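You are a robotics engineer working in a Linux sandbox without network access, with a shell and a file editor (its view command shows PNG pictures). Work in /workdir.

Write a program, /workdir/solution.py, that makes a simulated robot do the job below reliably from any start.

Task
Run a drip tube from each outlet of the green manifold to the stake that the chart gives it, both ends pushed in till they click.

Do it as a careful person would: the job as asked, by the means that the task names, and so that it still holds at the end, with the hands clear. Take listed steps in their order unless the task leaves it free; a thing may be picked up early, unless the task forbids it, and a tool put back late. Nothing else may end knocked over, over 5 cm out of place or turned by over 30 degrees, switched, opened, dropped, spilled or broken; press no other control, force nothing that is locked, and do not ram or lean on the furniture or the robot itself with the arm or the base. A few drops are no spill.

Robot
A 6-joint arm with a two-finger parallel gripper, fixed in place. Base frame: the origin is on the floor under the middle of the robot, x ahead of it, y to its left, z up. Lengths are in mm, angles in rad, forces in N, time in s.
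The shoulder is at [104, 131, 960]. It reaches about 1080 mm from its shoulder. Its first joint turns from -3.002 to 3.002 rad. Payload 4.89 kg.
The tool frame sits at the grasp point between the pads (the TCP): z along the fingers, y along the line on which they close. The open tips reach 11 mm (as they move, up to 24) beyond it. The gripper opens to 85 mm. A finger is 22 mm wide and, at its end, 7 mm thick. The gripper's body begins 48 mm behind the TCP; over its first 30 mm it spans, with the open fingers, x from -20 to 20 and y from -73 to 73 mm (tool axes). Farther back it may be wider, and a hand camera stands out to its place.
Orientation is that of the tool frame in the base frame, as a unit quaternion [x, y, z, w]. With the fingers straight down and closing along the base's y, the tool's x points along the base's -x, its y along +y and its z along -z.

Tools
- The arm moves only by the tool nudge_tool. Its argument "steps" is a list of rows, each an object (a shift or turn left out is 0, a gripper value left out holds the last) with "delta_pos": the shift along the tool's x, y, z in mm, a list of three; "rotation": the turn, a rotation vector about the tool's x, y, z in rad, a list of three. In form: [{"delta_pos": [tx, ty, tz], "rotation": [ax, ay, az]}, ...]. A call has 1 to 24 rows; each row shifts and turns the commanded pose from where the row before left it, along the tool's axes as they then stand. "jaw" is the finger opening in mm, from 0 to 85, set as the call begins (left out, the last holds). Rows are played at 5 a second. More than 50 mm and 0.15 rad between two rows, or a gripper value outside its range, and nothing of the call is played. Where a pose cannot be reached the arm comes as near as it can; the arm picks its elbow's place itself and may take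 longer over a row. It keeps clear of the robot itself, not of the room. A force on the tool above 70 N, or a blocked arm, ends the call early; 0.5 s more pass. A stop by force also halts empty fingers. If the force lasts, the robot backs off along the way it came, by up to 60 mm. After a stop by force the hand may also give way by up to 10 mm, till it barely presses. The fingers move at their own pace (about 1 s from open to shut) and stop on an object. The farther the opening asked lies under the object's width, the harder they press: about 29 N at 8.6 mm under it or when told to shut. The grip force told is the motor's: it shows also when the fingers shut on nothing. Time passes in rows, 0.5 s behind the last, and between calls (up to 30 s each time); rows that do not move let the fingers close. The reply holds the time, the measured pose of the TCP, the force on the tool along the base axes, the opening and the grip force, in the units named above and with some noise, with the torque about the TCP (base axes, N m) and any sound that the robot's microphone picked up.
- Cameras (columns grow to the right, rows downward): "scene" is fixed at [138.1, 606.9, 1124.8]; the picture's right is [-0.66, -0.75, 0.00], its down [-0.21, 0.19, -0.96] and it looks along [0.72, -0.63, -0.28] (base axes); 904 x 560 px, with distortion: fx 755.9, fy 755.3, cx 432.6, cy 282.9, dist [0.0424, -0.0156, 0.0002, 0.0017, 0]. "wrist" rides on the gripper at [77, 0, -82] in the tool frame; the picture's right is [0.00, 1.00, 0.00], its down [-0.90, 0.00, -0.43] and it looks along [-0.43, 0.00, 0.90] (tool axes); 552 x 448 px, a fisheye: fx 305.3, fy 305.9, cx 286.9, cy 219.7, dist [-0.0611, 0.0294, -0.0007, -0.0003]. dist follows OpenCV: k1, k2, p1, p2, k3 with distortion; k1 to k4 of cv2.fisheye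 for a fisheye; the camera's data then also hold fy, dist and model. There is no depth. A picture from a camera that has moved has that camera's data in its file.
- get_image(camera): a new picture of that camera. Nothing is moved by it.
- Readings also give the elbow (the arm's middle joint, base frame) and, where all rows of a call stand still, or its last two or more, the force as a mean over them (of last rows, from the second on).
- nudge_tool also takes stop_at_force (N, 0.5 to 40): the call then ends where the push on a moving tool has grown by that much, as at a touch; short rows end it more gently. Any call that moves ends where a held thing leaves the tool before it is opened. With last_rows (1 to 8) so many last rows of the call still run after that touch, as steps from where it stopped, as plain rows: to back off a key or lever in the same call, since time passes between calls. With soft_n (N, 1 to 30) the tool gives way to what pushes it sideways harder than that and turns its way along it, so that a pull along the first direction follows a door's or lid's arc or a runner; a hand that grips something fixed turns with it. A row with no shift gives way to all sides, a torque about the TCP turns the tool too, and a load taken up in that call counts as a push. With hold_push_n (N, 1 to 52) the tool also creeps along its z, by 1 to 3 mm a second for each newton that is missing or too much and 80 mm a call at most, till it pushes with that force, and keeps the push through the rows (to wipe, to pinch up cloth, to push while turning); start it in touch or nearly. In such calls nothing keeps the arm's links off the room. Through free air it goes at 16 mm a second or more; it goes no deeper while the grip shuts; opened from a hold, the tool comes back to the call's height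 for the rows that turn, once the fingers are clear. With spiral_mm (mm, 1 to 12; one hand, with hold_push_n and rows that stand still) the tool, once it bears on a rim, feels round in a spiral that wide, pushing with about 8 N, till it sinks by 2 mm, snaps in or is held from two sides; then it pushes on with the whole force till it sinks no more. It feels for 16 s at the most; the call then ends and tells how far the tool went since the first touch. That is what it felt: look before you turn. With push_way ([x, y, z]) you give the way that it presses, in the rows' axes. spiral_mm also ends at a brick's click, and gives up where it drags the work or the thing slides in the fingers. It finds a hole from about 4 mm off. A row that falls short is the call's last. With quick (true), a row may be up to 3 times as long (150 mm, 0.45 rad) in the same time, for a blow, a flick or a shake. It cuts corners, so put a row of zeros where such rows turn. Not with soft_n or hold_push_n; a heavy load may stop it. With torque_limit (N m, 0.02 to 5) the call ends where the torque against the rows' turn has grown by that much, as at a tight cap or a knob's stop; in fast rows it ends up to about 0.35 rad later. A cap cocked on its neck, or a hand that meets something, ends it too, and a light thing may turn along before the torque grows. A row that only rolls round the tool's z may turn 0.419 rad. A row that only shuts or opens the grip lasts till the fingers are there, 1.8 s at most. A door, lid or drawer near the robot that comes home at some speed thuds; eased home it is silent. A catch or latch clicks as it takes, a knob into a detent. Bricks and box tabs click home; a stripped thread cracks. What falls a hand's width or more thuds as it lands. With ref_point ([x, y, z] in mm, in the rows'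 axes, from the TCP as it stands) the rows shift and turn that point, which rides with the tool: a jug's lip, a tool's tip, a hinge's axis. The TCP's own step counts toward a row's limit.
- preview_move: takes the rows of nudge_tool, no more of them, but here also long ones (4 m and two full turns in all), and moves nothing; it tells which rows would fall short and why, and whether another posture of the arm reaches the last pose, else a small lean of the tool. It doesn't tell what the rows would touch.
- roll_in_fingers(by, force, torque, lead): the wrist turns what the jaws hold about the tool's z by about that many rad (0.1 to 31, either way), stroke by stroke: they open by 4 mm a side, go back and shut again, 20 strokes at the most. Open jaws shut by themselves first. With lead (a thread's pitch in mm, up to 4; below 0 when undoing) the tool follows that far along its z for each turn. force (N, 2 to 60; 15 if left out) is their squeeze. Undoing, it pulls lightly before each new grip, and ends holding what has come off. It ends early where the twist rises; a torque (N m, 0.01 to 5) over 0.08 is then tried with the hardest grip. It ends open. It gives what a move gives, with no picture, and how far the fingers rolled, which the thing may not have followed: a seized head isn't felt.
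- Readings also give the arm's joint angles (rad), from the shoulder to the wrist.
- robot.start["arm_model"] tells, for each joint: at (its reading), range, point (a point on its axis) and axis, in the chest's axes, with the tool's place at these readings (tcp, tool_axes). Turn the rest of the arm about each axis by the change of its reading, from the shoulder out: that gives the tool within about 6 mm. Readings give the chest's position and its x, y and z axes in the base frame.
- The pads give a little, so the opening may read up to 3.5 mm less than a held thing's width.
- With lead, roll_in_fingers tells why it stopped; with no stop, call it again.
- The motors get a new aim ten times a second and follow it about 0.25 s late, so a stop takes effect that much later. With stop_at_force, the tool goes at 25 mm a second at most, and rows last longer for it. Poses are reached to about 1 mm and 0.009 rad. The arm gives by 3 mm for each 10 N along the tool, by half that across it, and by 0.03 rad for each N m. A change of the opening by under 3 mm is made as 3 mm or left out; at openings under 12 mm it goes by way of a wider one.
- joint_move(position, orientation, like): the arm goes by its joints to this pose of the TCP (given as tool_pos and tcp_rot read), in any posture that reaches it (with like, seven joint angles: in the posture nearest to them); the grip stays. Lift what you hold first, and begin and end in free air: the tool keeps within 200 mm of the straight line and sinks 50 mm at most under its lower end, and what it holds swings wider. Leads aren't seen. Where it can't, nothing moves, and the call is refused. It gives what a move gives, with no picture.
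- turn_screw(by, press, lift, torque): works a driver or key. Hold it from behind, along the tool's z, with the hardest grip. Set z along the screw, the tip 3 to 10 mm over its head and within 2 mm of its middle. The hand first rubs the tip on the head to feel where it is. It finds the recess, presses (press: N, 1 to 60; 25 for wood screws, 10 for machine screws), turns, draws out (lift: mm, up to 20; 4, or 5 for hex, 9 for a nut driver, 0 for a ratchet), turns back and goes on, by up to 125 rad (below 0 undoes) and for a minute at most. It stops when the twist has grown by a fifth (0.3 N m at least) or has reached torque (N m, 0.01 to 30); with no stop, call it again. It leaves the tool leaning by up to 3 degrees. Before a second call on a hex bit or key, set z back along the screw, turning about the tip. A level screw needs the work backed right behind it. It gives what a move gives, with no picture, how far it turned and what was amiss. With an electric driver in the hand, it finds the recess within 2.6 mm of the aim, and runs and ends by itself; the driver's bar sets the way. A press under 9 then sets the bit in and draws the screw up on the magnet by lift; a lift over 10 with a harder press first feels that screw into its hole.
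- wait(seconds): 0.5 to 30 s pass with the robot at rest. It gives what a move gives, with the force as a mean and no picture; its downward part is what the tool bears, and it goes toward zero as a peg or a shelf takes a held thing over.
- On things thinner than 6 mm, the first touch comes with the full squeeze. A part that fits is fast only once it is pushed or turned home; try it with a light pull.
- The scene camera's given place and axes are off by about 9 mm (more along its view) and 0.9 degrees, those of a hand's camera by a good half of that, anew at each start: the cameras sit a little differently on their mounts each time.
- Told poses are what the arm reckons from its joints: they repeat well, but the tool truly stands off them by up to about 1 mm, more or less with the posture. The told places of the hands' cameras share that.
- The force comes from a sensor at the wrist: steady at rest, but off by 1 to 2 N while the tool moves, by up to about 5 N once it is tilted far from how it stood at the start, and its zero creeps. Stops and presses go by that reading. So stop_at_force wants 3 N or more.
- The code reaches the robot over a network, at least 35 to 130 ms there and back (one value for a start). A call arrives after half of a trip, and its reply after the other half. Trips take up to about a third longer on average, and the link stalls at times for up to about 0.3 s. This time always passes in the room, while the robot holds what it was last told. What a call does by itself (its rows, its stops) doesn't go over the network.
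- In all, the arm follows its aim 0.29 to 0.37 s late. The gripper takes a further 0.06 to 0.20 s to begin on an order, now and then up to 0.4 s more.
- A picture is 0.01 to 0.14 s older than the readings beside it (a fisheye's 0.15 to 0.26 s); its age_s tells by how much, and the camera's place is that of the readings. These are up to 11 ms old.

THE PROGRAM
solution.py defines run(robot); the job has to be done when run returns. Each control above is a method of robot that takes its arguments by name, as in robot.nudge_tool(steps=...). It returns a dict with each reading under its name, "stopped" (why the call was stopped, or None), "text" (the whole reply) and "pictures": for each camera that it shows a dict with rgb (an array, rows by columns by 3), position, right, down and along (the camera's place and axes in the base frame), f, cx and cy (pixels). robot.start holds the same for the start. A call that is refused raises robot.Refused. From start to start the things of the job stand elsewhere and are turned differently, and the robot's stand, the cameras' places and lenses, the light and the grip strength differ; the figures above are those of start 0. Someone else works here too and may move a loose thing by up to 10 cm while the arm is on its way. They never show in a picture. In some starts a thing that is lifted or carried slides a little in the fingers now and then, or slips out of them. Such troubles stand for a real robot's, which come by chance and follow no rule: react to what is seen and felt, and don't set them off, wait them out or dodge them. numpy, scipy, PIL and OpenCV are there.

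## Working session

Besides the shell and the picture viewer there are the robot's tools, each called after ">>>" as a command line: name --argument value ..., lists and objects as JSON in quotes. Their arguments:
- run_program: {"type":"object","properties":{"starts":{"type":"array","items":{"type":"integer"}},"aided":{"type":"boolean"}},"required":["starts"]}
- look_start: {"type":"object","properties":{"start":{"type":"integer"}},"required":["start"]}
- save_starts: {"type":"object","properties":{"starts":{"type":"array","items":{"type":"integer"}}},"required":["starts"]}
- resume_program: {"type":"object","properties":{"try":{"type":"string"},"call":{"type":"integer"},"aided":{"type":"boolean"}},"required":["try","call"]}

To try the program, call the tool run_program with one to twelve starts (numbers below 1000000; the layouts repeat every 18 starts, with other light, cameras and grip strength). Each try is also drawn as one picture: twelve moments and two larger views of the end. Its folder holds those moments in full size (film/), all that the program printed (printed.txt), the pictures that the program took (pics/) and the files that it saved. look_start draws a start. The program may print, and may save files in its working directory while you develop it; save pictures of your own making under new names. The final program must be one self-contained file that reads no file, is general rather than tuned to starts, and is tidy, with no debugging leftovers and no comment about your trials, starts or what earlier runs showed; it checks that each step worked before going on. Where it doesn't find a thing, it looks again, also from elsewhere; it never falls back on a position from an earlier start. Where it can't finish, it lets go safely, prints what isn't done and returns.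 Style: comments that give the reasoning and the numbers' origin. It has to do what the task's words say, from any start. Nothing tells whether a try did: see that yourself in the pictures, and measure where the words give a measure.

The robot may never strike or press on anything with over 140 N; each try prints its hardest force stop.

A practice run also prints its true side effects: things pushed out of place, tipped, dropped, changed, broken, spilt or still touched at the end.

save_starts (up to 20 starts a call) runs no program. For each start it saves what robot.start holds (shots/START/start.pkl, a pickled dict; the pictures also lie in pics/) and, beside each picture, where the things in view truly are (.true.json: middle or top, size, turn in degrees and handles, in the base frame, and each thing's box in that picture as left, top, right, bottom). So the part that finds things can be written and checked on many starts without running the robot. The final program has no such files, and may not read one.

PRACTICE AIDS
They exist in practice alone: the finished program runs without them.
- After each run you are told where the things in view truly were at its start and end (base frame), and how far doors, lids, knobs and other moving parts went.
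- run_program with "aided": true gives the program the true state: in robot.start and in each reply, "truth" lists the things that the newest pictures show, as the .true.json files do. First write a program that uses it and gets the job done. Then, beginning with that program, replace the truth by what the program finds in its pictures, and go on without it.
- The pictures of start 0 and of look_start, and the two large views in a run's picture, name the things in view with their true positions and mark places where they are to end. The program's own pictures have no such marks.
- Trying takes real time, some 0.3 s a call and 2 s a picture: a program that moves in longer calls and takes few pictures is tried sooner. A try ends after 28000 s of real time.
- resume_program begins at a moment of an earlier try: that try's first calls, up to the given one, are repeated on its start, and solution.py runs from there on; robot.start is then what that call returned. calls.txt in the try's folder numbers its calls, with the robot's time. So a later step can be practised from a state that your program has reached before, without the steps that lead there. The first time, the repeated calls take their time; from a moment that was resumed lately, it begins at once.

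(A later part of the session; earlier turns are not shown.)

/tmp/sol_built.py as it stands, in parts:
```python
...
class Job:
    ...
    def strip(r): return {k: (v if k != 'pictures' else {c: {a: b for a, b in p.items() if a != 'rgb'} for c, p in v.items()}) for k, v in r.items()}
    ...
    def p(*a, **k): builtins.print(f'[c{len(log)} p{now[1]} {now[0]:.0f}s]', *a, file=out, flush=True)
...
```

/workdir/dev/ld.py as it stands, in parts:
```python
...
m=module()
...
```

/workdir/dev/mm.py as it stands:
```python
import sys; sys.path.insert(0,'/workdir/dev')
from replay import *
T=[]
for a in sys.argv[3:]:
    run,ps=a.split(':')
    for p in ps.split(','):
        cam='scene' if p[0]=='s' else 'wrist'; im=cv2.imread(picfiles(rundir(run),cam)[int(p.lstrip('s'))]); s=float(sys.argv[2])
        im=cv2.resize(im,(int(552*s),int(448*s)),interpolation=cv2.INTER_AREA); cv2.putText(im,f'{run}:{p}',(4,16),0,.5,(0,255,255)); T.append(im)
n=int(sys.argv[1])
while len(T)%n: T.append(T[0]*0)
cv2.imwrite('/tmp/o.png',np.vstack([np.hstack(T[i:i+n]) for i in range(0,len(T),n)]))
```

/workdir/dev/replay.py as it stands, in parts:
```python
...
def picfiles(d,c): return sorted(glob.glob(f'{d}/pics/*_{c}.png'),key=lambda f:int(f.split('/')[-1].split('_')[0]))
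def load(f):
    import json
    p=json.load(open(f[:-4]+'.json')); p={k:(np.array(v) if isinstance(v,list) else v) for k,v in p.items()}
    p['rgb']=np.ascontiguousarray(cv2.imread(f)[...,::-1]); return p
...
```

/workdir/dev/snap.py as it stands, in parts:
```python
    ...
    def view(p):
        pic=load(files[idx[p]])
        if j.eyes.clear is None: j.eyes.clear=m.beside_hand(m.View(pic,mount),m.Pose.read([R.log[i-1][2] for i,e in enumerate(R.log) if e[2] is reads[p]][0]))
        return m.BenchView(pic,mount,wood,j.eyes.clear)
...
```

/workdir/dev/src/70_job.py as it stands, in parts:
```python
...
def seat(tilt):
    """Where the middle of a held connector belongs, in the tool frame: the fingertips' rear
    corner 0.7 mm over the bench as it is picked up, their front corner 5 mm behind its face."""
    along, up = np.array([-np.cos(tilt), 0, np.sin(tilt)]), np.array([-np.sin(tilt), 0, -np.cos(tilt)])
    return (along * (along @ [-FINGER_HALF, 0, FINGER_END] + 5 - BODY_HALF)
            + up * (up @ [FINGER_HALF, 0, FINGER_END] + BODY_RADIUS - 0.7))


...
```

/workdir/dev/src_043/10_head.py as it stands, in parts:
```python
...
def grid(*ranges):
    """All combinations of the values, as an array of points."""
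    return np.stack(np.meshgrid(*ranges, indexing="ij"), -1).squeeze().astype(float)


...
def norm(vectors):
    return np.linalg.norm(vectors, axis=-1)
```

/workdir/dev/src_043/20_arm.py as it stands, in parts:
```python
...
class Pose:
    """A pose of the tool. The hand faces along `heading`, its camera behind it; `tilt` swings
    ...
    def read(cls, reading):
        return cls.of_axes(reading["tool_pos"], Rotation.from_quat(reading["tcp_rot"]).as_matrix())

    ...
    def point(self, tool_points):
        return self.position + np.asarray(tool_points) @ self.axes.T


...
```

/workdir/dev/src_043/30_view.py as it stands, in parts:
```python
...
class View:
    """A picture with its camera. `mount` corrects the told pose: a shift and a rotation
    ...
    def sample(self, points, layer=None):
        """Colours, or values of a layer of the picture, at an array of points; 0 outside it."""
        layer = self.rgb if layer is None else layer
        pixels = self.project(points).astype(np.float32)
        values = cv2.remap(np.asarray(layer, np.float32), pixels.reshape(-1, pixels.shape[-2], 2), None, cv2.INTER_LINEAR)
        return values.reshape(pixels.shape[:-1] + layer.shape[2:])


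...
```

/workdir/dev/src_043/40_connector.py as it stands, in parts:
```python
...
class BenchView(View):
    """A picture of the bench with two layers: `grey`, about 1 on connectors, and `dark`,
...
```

View /workdir/runs/043_start71/film.png

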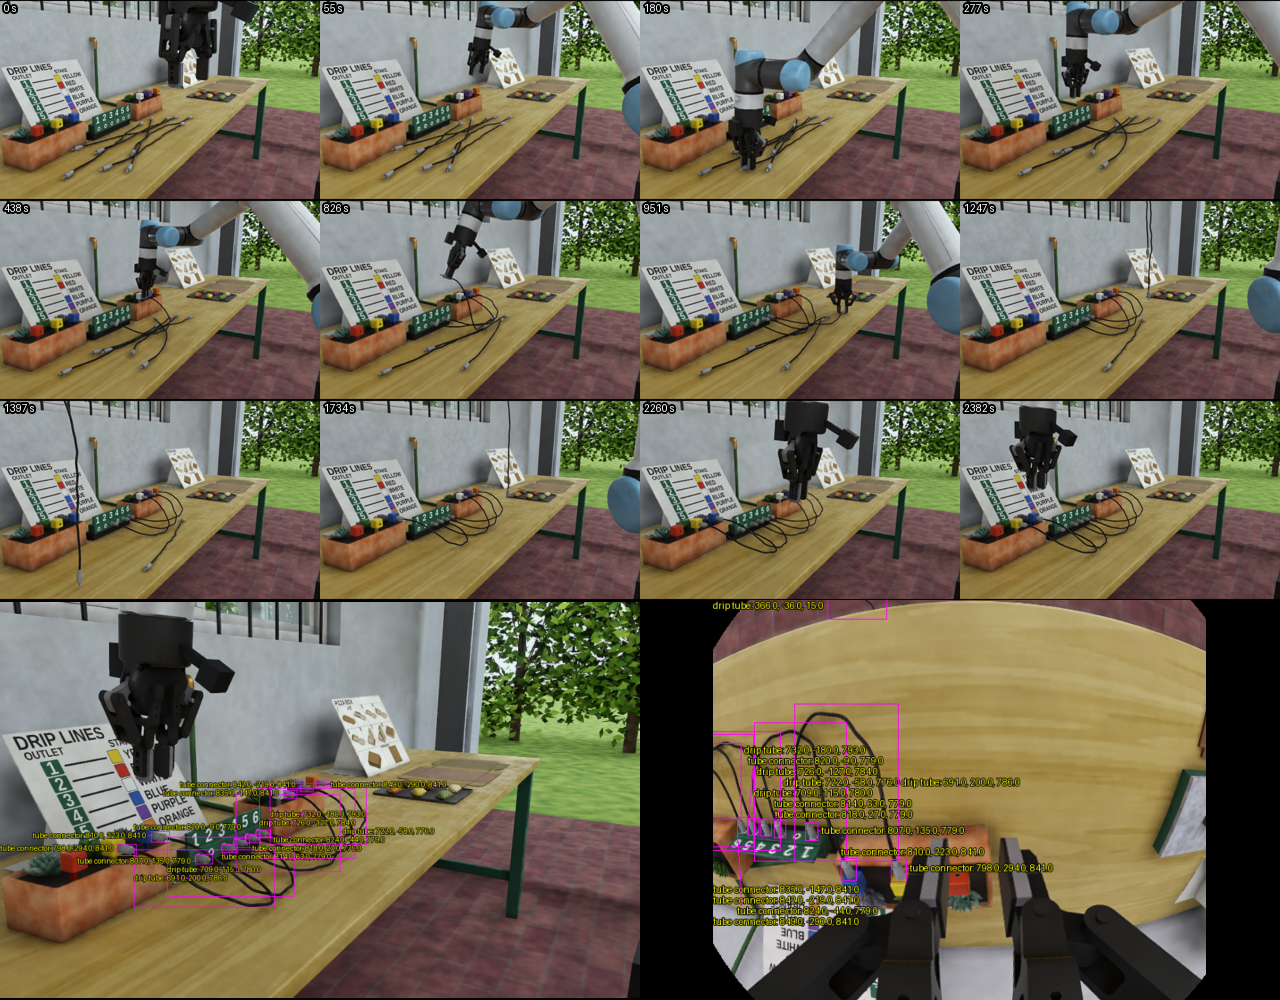

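```bash
cd /workdir/dev; sed -n 62,80p ../runs/043_start71/out.txt | cut -c1-330; ls ../runs/043_start71/pics | grep scene.png | tr '\n' ' '; python3 mm.py 3 0.9 43_71:94,96,102,103,104,s7; python3 - <<'E'
import pickle
s,log=pickle.load(open('/workdir/runs/043_start67/log.pkl','rb'))
import numpy as np
for i,(n,k,r) in enumerate(log,1):
    if r.get('stopped') and ('70' in r['stopped'] or 'force' in r['stopped'] or np.linalg.norm(r['contact_force'])>30): print(i,n,{a:b for a,b in k.items() if a!='steps'},len(k['steps']),r['stopped'],r['contact_force'])
E
```

```text
[c438 p88 1110s] pushed the stake of line 6 snap 12.6 slid 0.5 [12.68 -0.02 -0.53] [ 0.95  0.74 -1.51]
[c451 p93 1128s] map snap [(-85, 323, 6, 82, 0.96), (-168, -304, 6, -94, 0.95), (-94, 146, 6, 75, 0.95), (-255, 191, 6, 97, 0.95), (-146, -130, 6, -105, 0.85), (-162, -258, 6, -76, 0.81)]
[c451 p93 1128s] A [-94. 146.   6.] [-168. -304.    6.] 191 52 wait 0 [0, 2, 3]
[c455 p95 1146s] inspect [-93.44 146.21   7.64] -3.4 0.93 [0.22 0.37 1.14]
[c455 p95 1146s] draw 36 91 [-115.   58.    6.]
[c462 p96 1159s] take True 3.9 [-1.31 -0.    1.13] tilt 4 roll 0 collar None
[c463 p96 1161s] Setback on the line from outlet 4: the connector has to be moved into the open first.
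[c463 p96 1161s] put down [-150.    69.     6.5]
[c478 p101 1186s] map snap [(-84, 324, 6, 66, 0.96), (-135, 157, 6, 77, 0.95), (-255, 191, 6, 97, 0.94), (-169, -298, 13, -95, 0.94), (-139, -124, 6, -86, 0.92), (-162, -257, 6, -76, 0.78)]
[c478 p101 1186s] A [-135.  157.    6.] [-169. -298.   13.] -139 24 wait 0 [0, 2, 3]
[c482 p103 1205s] inspect [-134.32  157.86    7.29] -2.9 0.94 [0.25 0.45 0.79]
[c489 p104 1216s] take True 12.9 [-1.52 -0.    1.36] tilt 4 roll 0 collar -19.0
[c493 p104 1247s] lift False 13.7 [ 0.  -0.8 -6.6] stopped in row 19: the held thing left the tool; the commanded pose is now the measured one
[c494 p104 1247s] Setback on the line from outlet 4: the tube is caught.
[c494 p104 1247s] put down [-134.32  157.95    6.5 ]
[c506 p109 1272s] map snapthud, thudthud, thud [(-34, 124, 6, 61, 0.97), (-314, -224, 6, -143, 0.96), (-260, 190, 6, 98, 0.94), (-167, -259, 6, -77, 0.93)]
[c506 p109 1272s] A [-34. 124.   6.] [-314. -224.    6.] 3 0 wait 0 [0, 3]
[c510 p111 1288s] inspect [-34.01 123.67   8.25] -12.4 0.95 [0.34 0.17 1.75]
[c510 p111 1288s] draw 9 0 [-34. 124.   6.]
000_scene.png 110_scene.png 113_scene.png 245_scene.png 248_scene.png 378_scene.png 381_scene.png 545_scene.png 602_scene.png 605_scene.png 742_scene.png 745_scene.png 53 nudge_tool {'stop_at_force': 4} 12 stopped in row 12: the force on the tool changed by as much as was asked; the commanded pose now lies on the row's line, as far along as the tool got [0.8, 0.0, 0.2]
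109 nudge_tool {'stop_at_force': 4} 13 stopped in row 13: the force on the tool changed by as much as was asked; the commanded pose now lies on the row's line, as far along as the tool got [1.6, 0.4, -0.9]
174 nudge_tool {'stop_at_force': 4} 13 stopped in row 13: the force on the tool changed by as much as was asked; the commanded pose now lies on the row's line, as far along as the tool got [0.9, 0.1, -1.3]
230 nudge_tool {'stop_at_force': 4} 12 stopped in row 11: the force on the tool changed by as much as was asked; the commanded pose now lies on the row's line, as far along as the tool got [0.4, 0.4, -1.0]
292 nudge_tool {'stop_at_force': 4} 16 stopped in row 11: the force on the tool changed by as much as was asked; the commanded pose now lies on the row's line, as far along as the tool got [1.4, 1.6, 0.4]
319 nudge_tool {'stop_at_force': 4} 12 stopped in row 12: the force on the tool changed by as much as was asked; the commanded pose now lies on the row's line, as far along as the tool got [0.4, 0.9, -1.5]
377 nudge_tool {'stop_at_force': 4} 13 stopped in row 13: the force on the tool changed by as much as was asked; the commanded pose now lies on the row's line, as far along as the tool got [0.4, 1.2, -1.5]
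440 nudge_tool {'stop_at_force': 4} 17 stopped in row 12: the force on the tool changed by as much as was asked; the commanded pose now lies on the row's line, as far along as the tool got [0.0, 0.8, 0.6]
442 nudge_tool {'jaw': 0} 3 stopped in row 1: the force on the tool passed its limit at 70 N (the readings are from after the stop); the commanded pose is now the measured one [0.6, -0.1, 3.9]
464 nudge_tool {'stop_at_force': 4} 12 stopped in row 12: the force on the tool changed by as much as was asked; the commanded pose now lies on the row's line, as far along as the tool got [0.9, 0.8, -0.2]
548 nudge_tool {'stop_at_force': 4} 12 stopped in row 11: the force on the tool changed by as much as was asked; the commanded pose now lies on the row's line, as far along as the tool got [0.4, 0.6, -1.4]
611 nudge_tool {'stop_at_force': 4} 12 stopped in row 12: the force on the tool changed by as much as was asked; the commanded pose now lies on the row's line, as far along as the tool got [0.4, 0.1, -0.2]
736 nudge_tool {'stop_at_force': 4} 12 stopped in row 12: the force on the tool changed by as much as was asked; the commanded pose now lies on the row's line, as far along as the tool got [2.5, 0.5, -0.2]
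793 nudge_tool {'stop_at_force': 4} 12 stopped in row 12: the force on the tool changed by as much as was asked; the commanded pose now lies on the row's line, as far along as the tool got [1.0, 1.1, -0.6]
```

View /tmp/o.png

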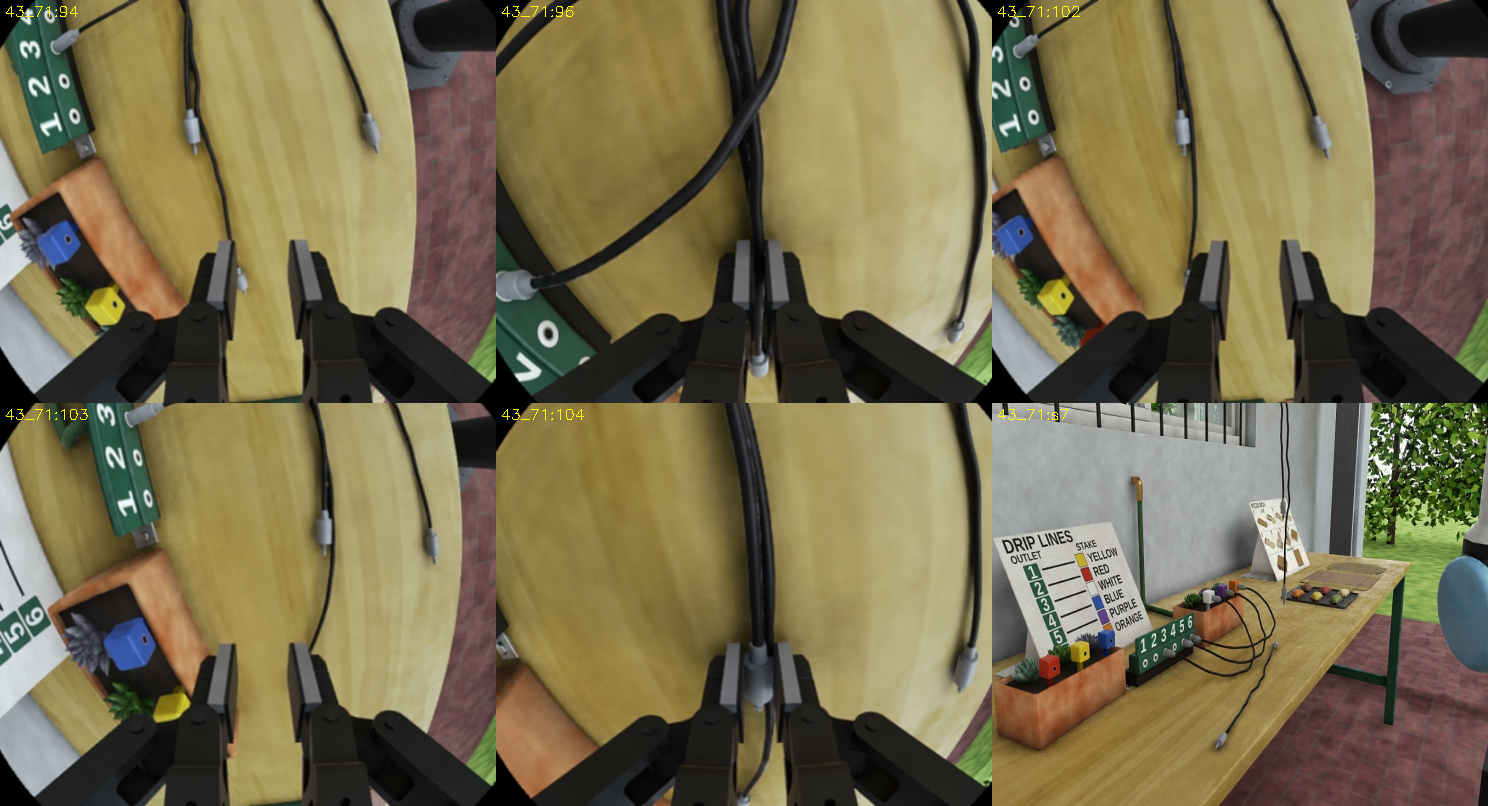

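```bash
cd /workdir/dev; cat ld.py; cat > t_stow.py <<'E'
from ld import *
import re,glob,pickle,cv2
out=[]
for d in sorted(x for a in sys.argv[1:] for x in glob.glob(f'/workdir/runs/{a}*')):
    L=open(d+'/out.txt').read().split('\n')
    try: start,log=pickle.load(open(d+'/log.pkl','rb'))
    except Exception as e: print(d,e); continue
    adj=[l for l in L if '] adjust' in l]
    if not adj: continue
    g=re.findall(r'\[([^\]]*)\]',adj[-1]); mount=np.r_[np.array(g[1].split(),float),np.array(g[2].split(),float)*m.DEG]
    files=picfiles(d,'wrist'); idx={}; n=1
    for i,(nm,k,r) in enumerate(log,1):
        if 'wrist' in r['pictures']: idx[i]=n; n+=1
    for l in L:
        mm=re.match(r'\[c(\d+) p(\d+).*\] take \w+ ([\d.]+) \[(.*)\] tilt (-?\d+) roll (-?\d+)',l)
        if mm and 10<float(mm[3])<14.2:
            c=int(mm[1]); tilt=int(mm[5])*m.DEG; mid=m.seat(tilt)+np.array(mm[4].split(),float)
            pose=m.Pose.read(log[c-2][2]); view=m.View(load(files[idx[c]]),mount)
            axis=np.array([-np.cos(tilt),0,np.sin(tilt)])
            P=mid+m.grid(np.arange(-45,50,.5),np.arange(-20,20.1,.5))@[axis,[0,1,0]]
            out.append((d[-11:].strip('/'),int(mm[2]),view.sample(pose.point(P)).astype(np.uint8),np.median(view.rgb[40:240,100:450].reshape(-1,3),0)))
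pickle.dump(out,open('/tmp/stow.pkl','wb')); print(len(out))
E
python3 t_stow.py 034 035 036 037 038 039 041 042 043
```

```text
import sys,pickle,io
from replay import *
from state import job_at
m=module()
class U(pickle.Unpickler):
    def find_class(s,mod,n): return getattr(m,n) if mod=='sol' else super().find_class(mod,n)
def state(run,call): return U(io.BytesIO(job_at(run,call))).load()
773
```

```bash
cd /workdir/dev; cat > t_stow2.py <<'E'
import pickle,numpy as np,cv2
O=pickle.load(open('/tmp/stow.pkl','rb')); al=np.arange(-45,50,.5); ys=np.arange(-20,20.1,.5)
S=[]
for name,p,im,wood in O:
    v=im.max(2).astype(float)
    rows=(al>=-30)&(al<=-22)
    ref=np.percentile(v[rows],85,axis=1)[:,None]
    dark=v[rows]<0.5*ref
    w=np.median(dark[:,np.abs(ys)<=7].sum(1))*.5
    S.append(w)
S=np.array(S); print(np.histogram(S,np.arange(0,16,.5)))
T=[]
for i in np.argsort(-S)[:36]:
    name,p,im,_=O[i]; im=cv2.resize(im[...,::-1],None,fx=1.5,fy=1.5); cv2.putText(im,f'{name[1:3]}_{name.split("start")[1]}:{p}',(2,250),0,.4,(0,255,255)); cv2.putText(im,f'{S[i]}',(2,270),0,.5,(0,255,255)); T.append(im)
cv2.imwrite('/tmp/o.png',np.vstack([np.hstack(T[i:i+12]) for i in range(0,36,12)]))
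E
python3 t_stow2.py
```

```text
(array([  1,   0,   0,   0,   0,   0,   0,   0,   3,  13,  12,   2,   6,
         9,   9,  15,  24,  44, 127, 250, 179,  34,  13,   2,   3,  13,
         7,   2,   3,   2,   0]), array([ 0. ,  0.5,  1. ,  1.5,  2. ,  2.5,  3. ,  3.5,  4. ,  4.5,  5. ,
        5.5,  6. ,  6.5,  7. ,  7.5,  8. ,  8.5,  9. ,  9.5, 10. , 10.5,
       11. , 11.5, 12. , 12.5, 13. , 13.5, 14. , 14.5, 15. , 15.5]))
```

View /tmp/o.png

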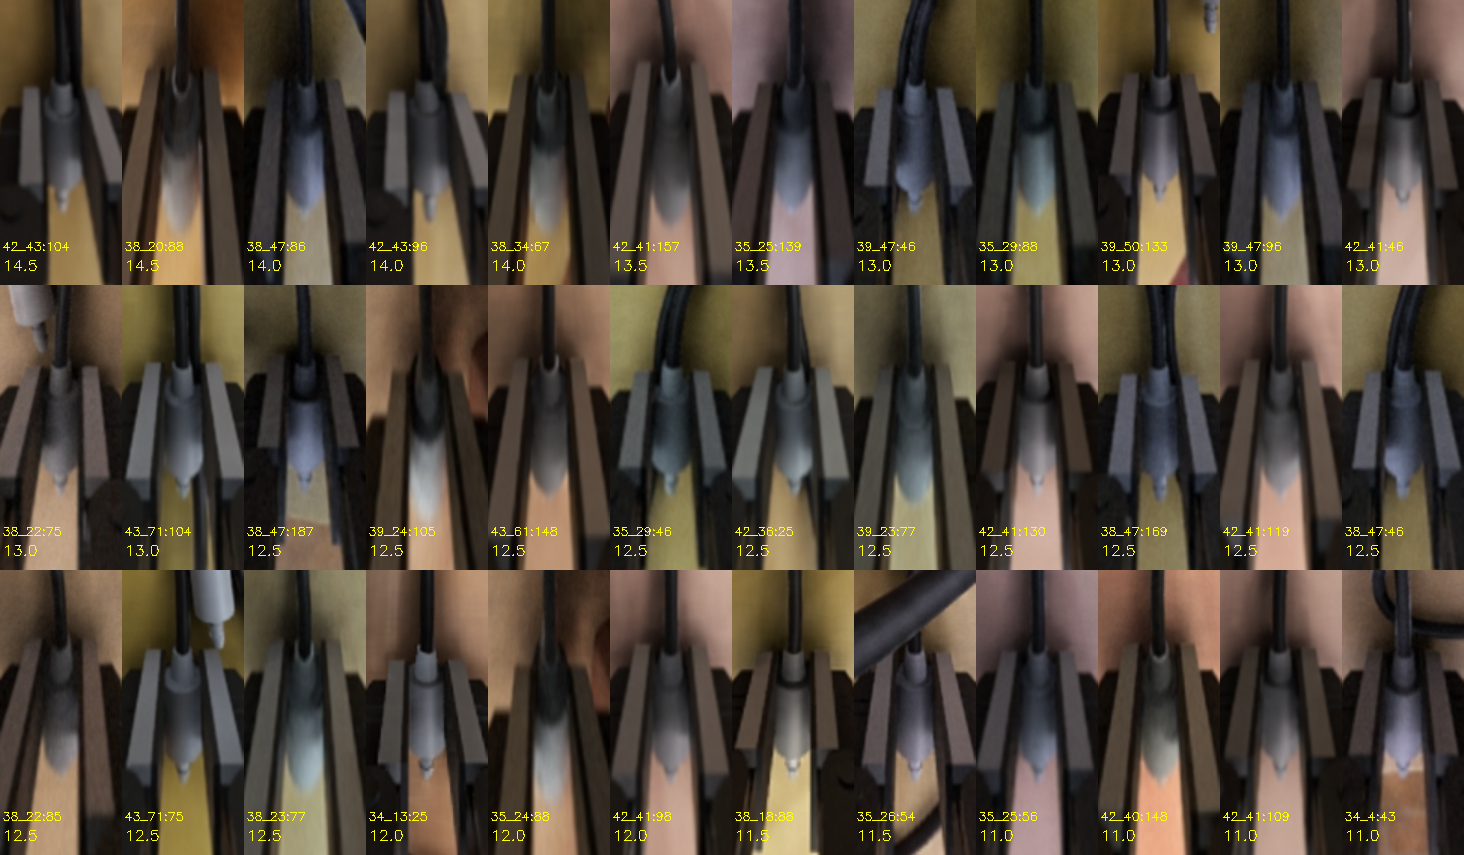

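```bash
cd /workdir/dev; cat > t_stow3.py <<'E'
from ld import *
import re,glob,pickle,cv2
out=[]
for d in sorted(x for a in sys.argv[1:] for x in glob.glob(f'/workdir/runs/{a}*')):
    L=open(d+'/out.txt').read().split('\n')
    try: start,log=pickle.load(open(d+'/log.pkl','rb'))
    except Exception as e: print(d,e); continue
    adj=[l for l in L if '] adjust' in l]
    if not adj: continue
    g=re.findall(r'\[([^\]]*)\]',adj[-1]); mount=np.r_[np.array(g[1].split(),float),np.array(g[2].split(),float)*m.DEG]
    files=picfiles(d,'wrist'); idx={}; n=1; ps=[0]
    for i,(nm,k,r) in enumerate(log,1):
        if 'wrist' in r['pictures']:
            idx[i]=n; n+=1
            if nm=='get_image': ps.append(idx[i])
    for i,l in enumerate(L):
        mm=re.match(r'\[c(\d+) p(\d+).*\] take \w+ ([\d.]+) \[(.*)\] tilt (-?\d+) roll (-?\d+)',l)
        if mm and '] inspect' in L[i-1]:
            c=int(mm[1]); p=int(mm[2]); tilt=int(mm[5])*m.DEG; off=np.array(mm[4].split(),float); mid=m.seat(tilt)+off
            pose=m.Pose.read(log[c-2][2]); axis=np.array([-np.cos(tilt),0,np.sin(tilt)])
            P=pose.point(mid+m.grid(np.arange(-45,40,1.),np.arange(-25,25.1,1))@[axis,[0,1,0]])-[0,0,4]
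            W=pose.point(mid)+m.grid(range(-200,100,10),range(-200,200,10),-6)
            V=[m.BenchView(load(files[ps[q]]),mount,W,None) for q in (p-2,p-1)]
            out.append((d[-11:].strip('/'),p,float(mm[3]),off[2],[v.sample(P).astype(np.uint8) for v in V],np.array([v.sample(P,v.dark) for v in V])))
pickle.dump(out,open('/tmp/stow3.pkl','wb')); print(len(out))
E
python3 t_stow3.py 034 035 036 037 038 039 041 042 043
cat > t_stow4.py <<'E'
import pickle,numpy as np,cv2
O=pickle.load(open('/tmp/stow3.pkl','rb')); al=np.arange(-45,40,1.); ys=np.arange(-25,25.1,1)
Z=((al>=-18)&(al<=8))[:,None]&((np.abs(ys)>=6)&(np.abs(ys)<=12))
S=np.array([((o[5].min(0)>0.6)&Z).sum() for o in O]); print(np.histogram(S,[0,1,3,6,10,15,20,30,40,60,100,400]))
T=[]
for i in np.argsort(-S)[:42]:
    name,p,op,z,ims,_=O[i]; im=cv2.resize(np.hstack(ims)[...,::-1],None,fx=2,fy=2); cv2.putText(im,f'{name[1:3]}_{name.split("start")[1]}:{p} {S[i]} {op} {z:.1f}',(2,165),0,.45,(0,255,255)); T.append(im)
cv2.imwrite('/tmp/o.png',np.vstack([np.hstack(T[i:i+7]) for i in range(0,42,7)]))
E
python3 t_stow4.py
```

```text
756
(array([631,  45,  30,  16,  18,   2,   3,   3,   5,   2,   1]), array([  0,   1,   3,   6,  10,  15,  20,  30,  40,  60, 100, 400]))
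```

View /tmp/o.png

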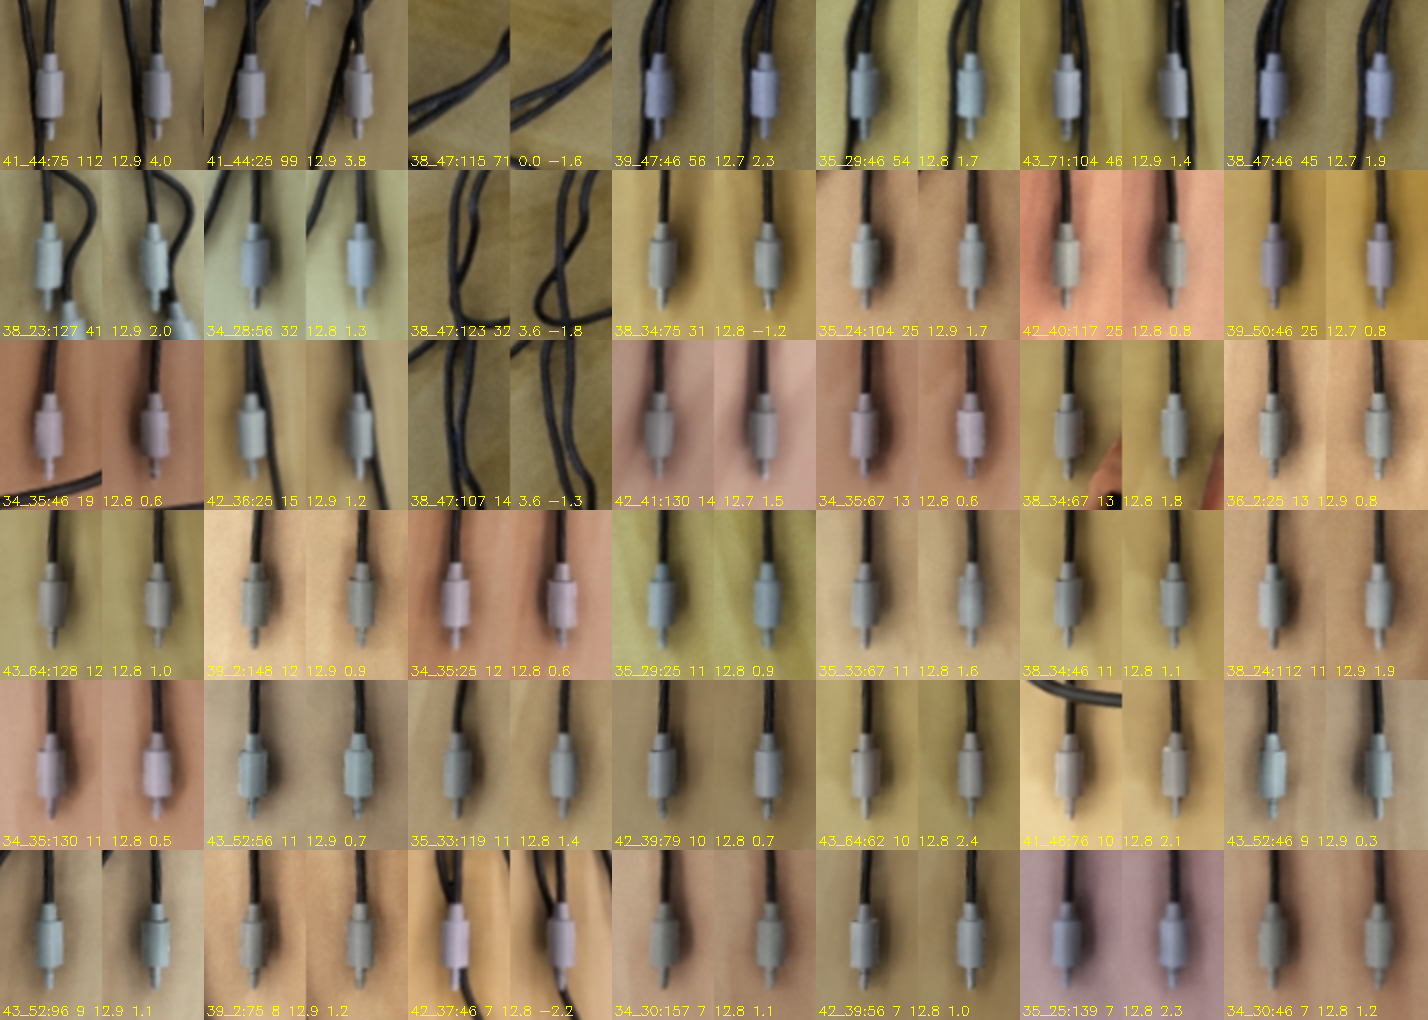

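```bash
cd /workdir/dev; sed -e 's/for q in (p-2,p-1)\]/for q in range(p-7,p-2)]; V2=m.View(load(files[ps[p-1]]),mount)/' -e 's/mount,W,None)/mount,W,clear)/' -e 's/^            W=pose/            if clear is None: clear=m.beside_hand(m.View(load(files[idx[c]]),mount),pose)\n            W=pose/' -e 's/^    files=picfiles/    clear=None; files=picfiles/' -e 's/range(-200,100,10),range(-200,200,10),-6/range(-200,100,10),range(-700,700,10),-6/' -e 's/\[v.sample(P).astype(np.uint8) for v in V\],np.array(\[v.sample(P,v.dark) for v in V\])/[V2.sample(P).astype(np.uint8)],np.ma.masked_array([v.sample(P,v.dark) for v in V],[~v.sees(P) for v in V])/' -e 's/stow3.pkl/stow5.pkl/' t_stow3.py > t_stow5.py; time python3 t_stow5.py 034 035 036 037 038 039 041 042 043
cat > t_stow6.py <<'E'
import pickle,numpy as np,cv2
O=[o for o in pickle.load(open('/tmp/stow5.pkl','rb')) if o[2]>10]; al=np.arange(-45,40,1.); ys=np.arange(-25,25.1,1)
def sc(o):
    d=o[5].mean(0).filled(0)
    return d[(al>=15)&(al<=23)][:,np.abs(ys)<=12].max(1).min()
S=np.array([sc(o) for o in O]); print(np.histogram(S,np.arange(0,1.01,.1))[0])
T=[]
for i in np.argsort(-S)[:35]:
    name,p,op,z,ims,d=O[i]; dd=(255-255*d.mean(0).filled(0)).astype(np.uint8)[...,None].repeat(3,2); im=cv2.resize(np.hstack([ims[0],dd])[...,::-1],None,fx=2,fy=2); cv2.putText(im,f'{name[1:3]}_{name.split("start")[1]}:{p} {S[i]:.2f} {z:.1f}',(2,165),0,.45,(0,0,255)); T.append(im)
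cv2.imwrite('/tmp/o.png',np.vstack([np.hstack(T[i:i+7]) for i in range(0,35,7)]))
for i,o in enumerate(O):
    if (o[0][-2:],o[1]) in (('44',75),('44',25),('71',104),('23',127),('36',25),('37',46)): print(o[0],o[1],S[i])
E
python3 t_stow6.py
```

```text
756
[714  17   4   2   1   0   2   5   1   0]
038_start23 127 0.6201200485229492
041_start44 25 0.0
041_start44 75 0.7136507034301758
042_start36 25 0.886318564414978
042_start37 46 0.6679946780204773
043_start71 104 0.75
numpy/_core/fromnumeric.py:3860: RuntimeWarning: Mean of empty slice.
  return _methods._mean(a, axis=axis, dtype=dtype,
numpy/_core/_methods.py:136: RuntimeWarning: invalid value encountered in divide
  ret = um.true_divide(

real	1m17.923s
user	1m14.289s
sys	0m2.325s
```

View /tmp/o.png

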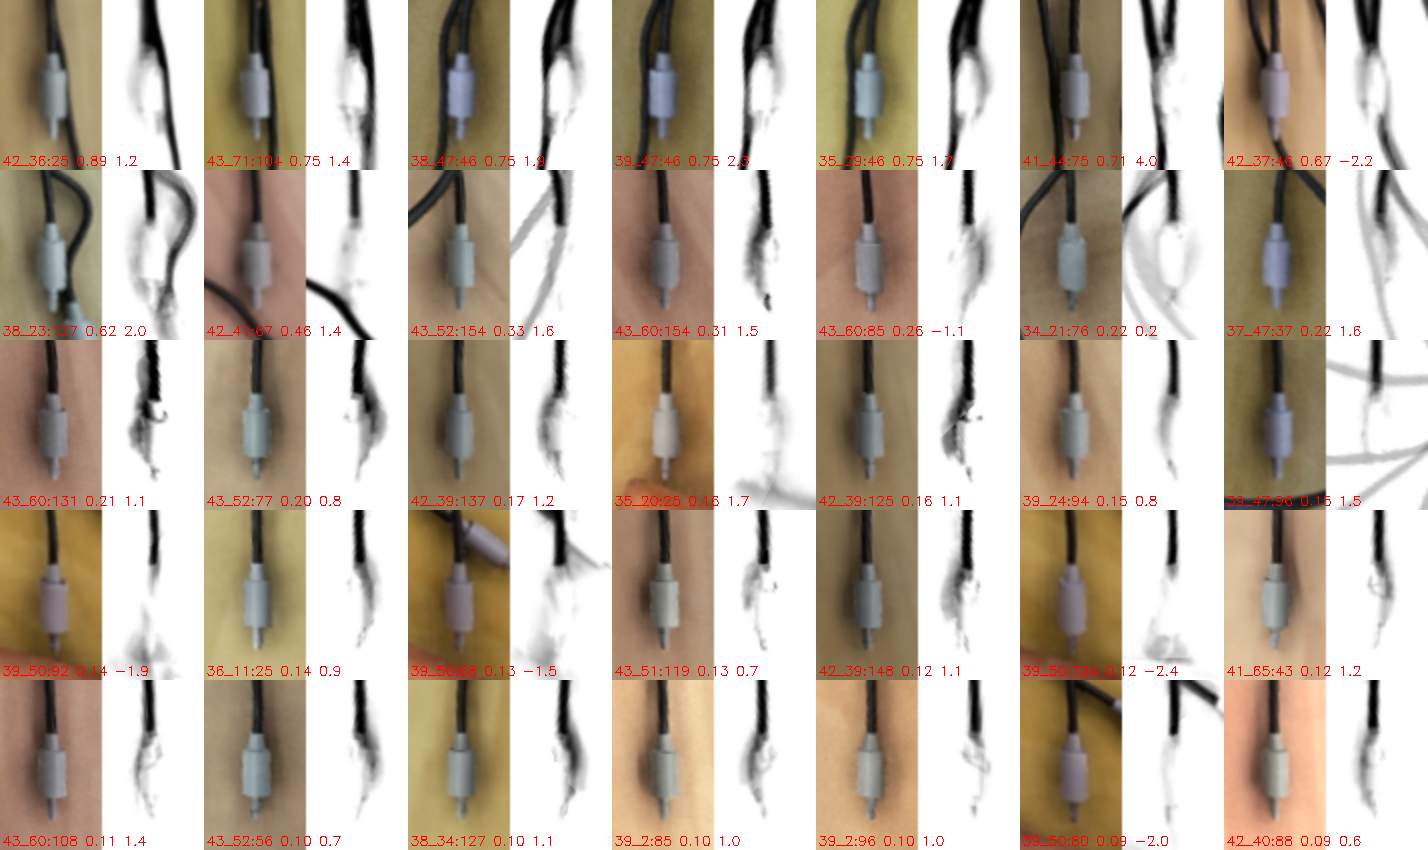

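```bash
cd /workdir/dev; python3 mm.py 3 0.9 43_52:136,137,138 43_67:94,95,96; grep -h "take" ../runs/03[4-9]*/out.txt ../runs/04*/out.txt | python3 -c "
import sys,re
R=[]
for l in sys.stdin:
    m=re.search(r'take (\w+) ([\d.]+) \[(.*)\] tilt (-?\d+) roll (-?\d+)',l)
    if m and (abs(int(m[5]))>=10 or float(m[3].split()[2])>4.5): R.append((abs(int(m[5])),float(m[3].split()[2]),float(m[2]),int(m[4])))
print(sorted(R))"
```

```text
[(0, 4.76, 0.0, 4), (0, 4.87, 3.5, 4), (0, 5.08, 0.0, 4), (0, 5.51, 12.3, 4), (0, 6.58, 4.0, 4), (0, 9.5, 0.0, 14), (0, 11.58, 0.0, 3), (0, 11.68, 0.0, 4), (0, 13.73, 0.0, 4), (0, 190.56, 0.0, 12), (0, 246.11, 0.0, -43), (10, 0.14, 12.9, 24), (10, 2.61, 12.7, 4), (10, 3.0, 12.8, 14), (10, 3.12, 12.9, 4), (10, 3.22, 12.3, 26), (10, 3.22, 12.8, 4), (10, 3.22, 12.9, 4), (10, 3.26, 12.3, 24), (10, 3.34, 12.8, 5), (10, 3.39, 12.8, 14), (10, 3.4, 12.9, 14), (10, 3.41, 12.8, 4), (10, 3.54, 12.8, 4), (10, 3.84, 12.7, 4), (10, 4.04, 12.8, 14), (15, 2.35, 12.2, 14), (15, 3.8, 12.0, 34), (15, 3.84, 12.3, 34), (15, 4.05, 12.9, 4), (15, 4.3, 12.5, 14), (15, 4.31, 12.9, 4), (15, 4.38, 12.9, 4), (15, 4.5, 12.8, 3), (15, 4.88, 12.8, 4), (15, 4.89, 12.8, 4), (15, 5.0, 12.2, 3), (15, 7.54, 0.0, 34), (20, 4.13, 12.4, 4), (20, 5.18, 12.5, 4), (20, 5.27, 12.4, 4), (20, 5.66, 12.3, 4), (20, 5.66, 12.4, 4), (20, 5.71, 12.4, 4), (20, 5.74, 12.3, 4), (20, 5.77, 12.6, 4), (20, 6.02, 12.0, 4), (20, 8.49, 0.0, 24), (20, 10.3, 0.0, 4)]
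```

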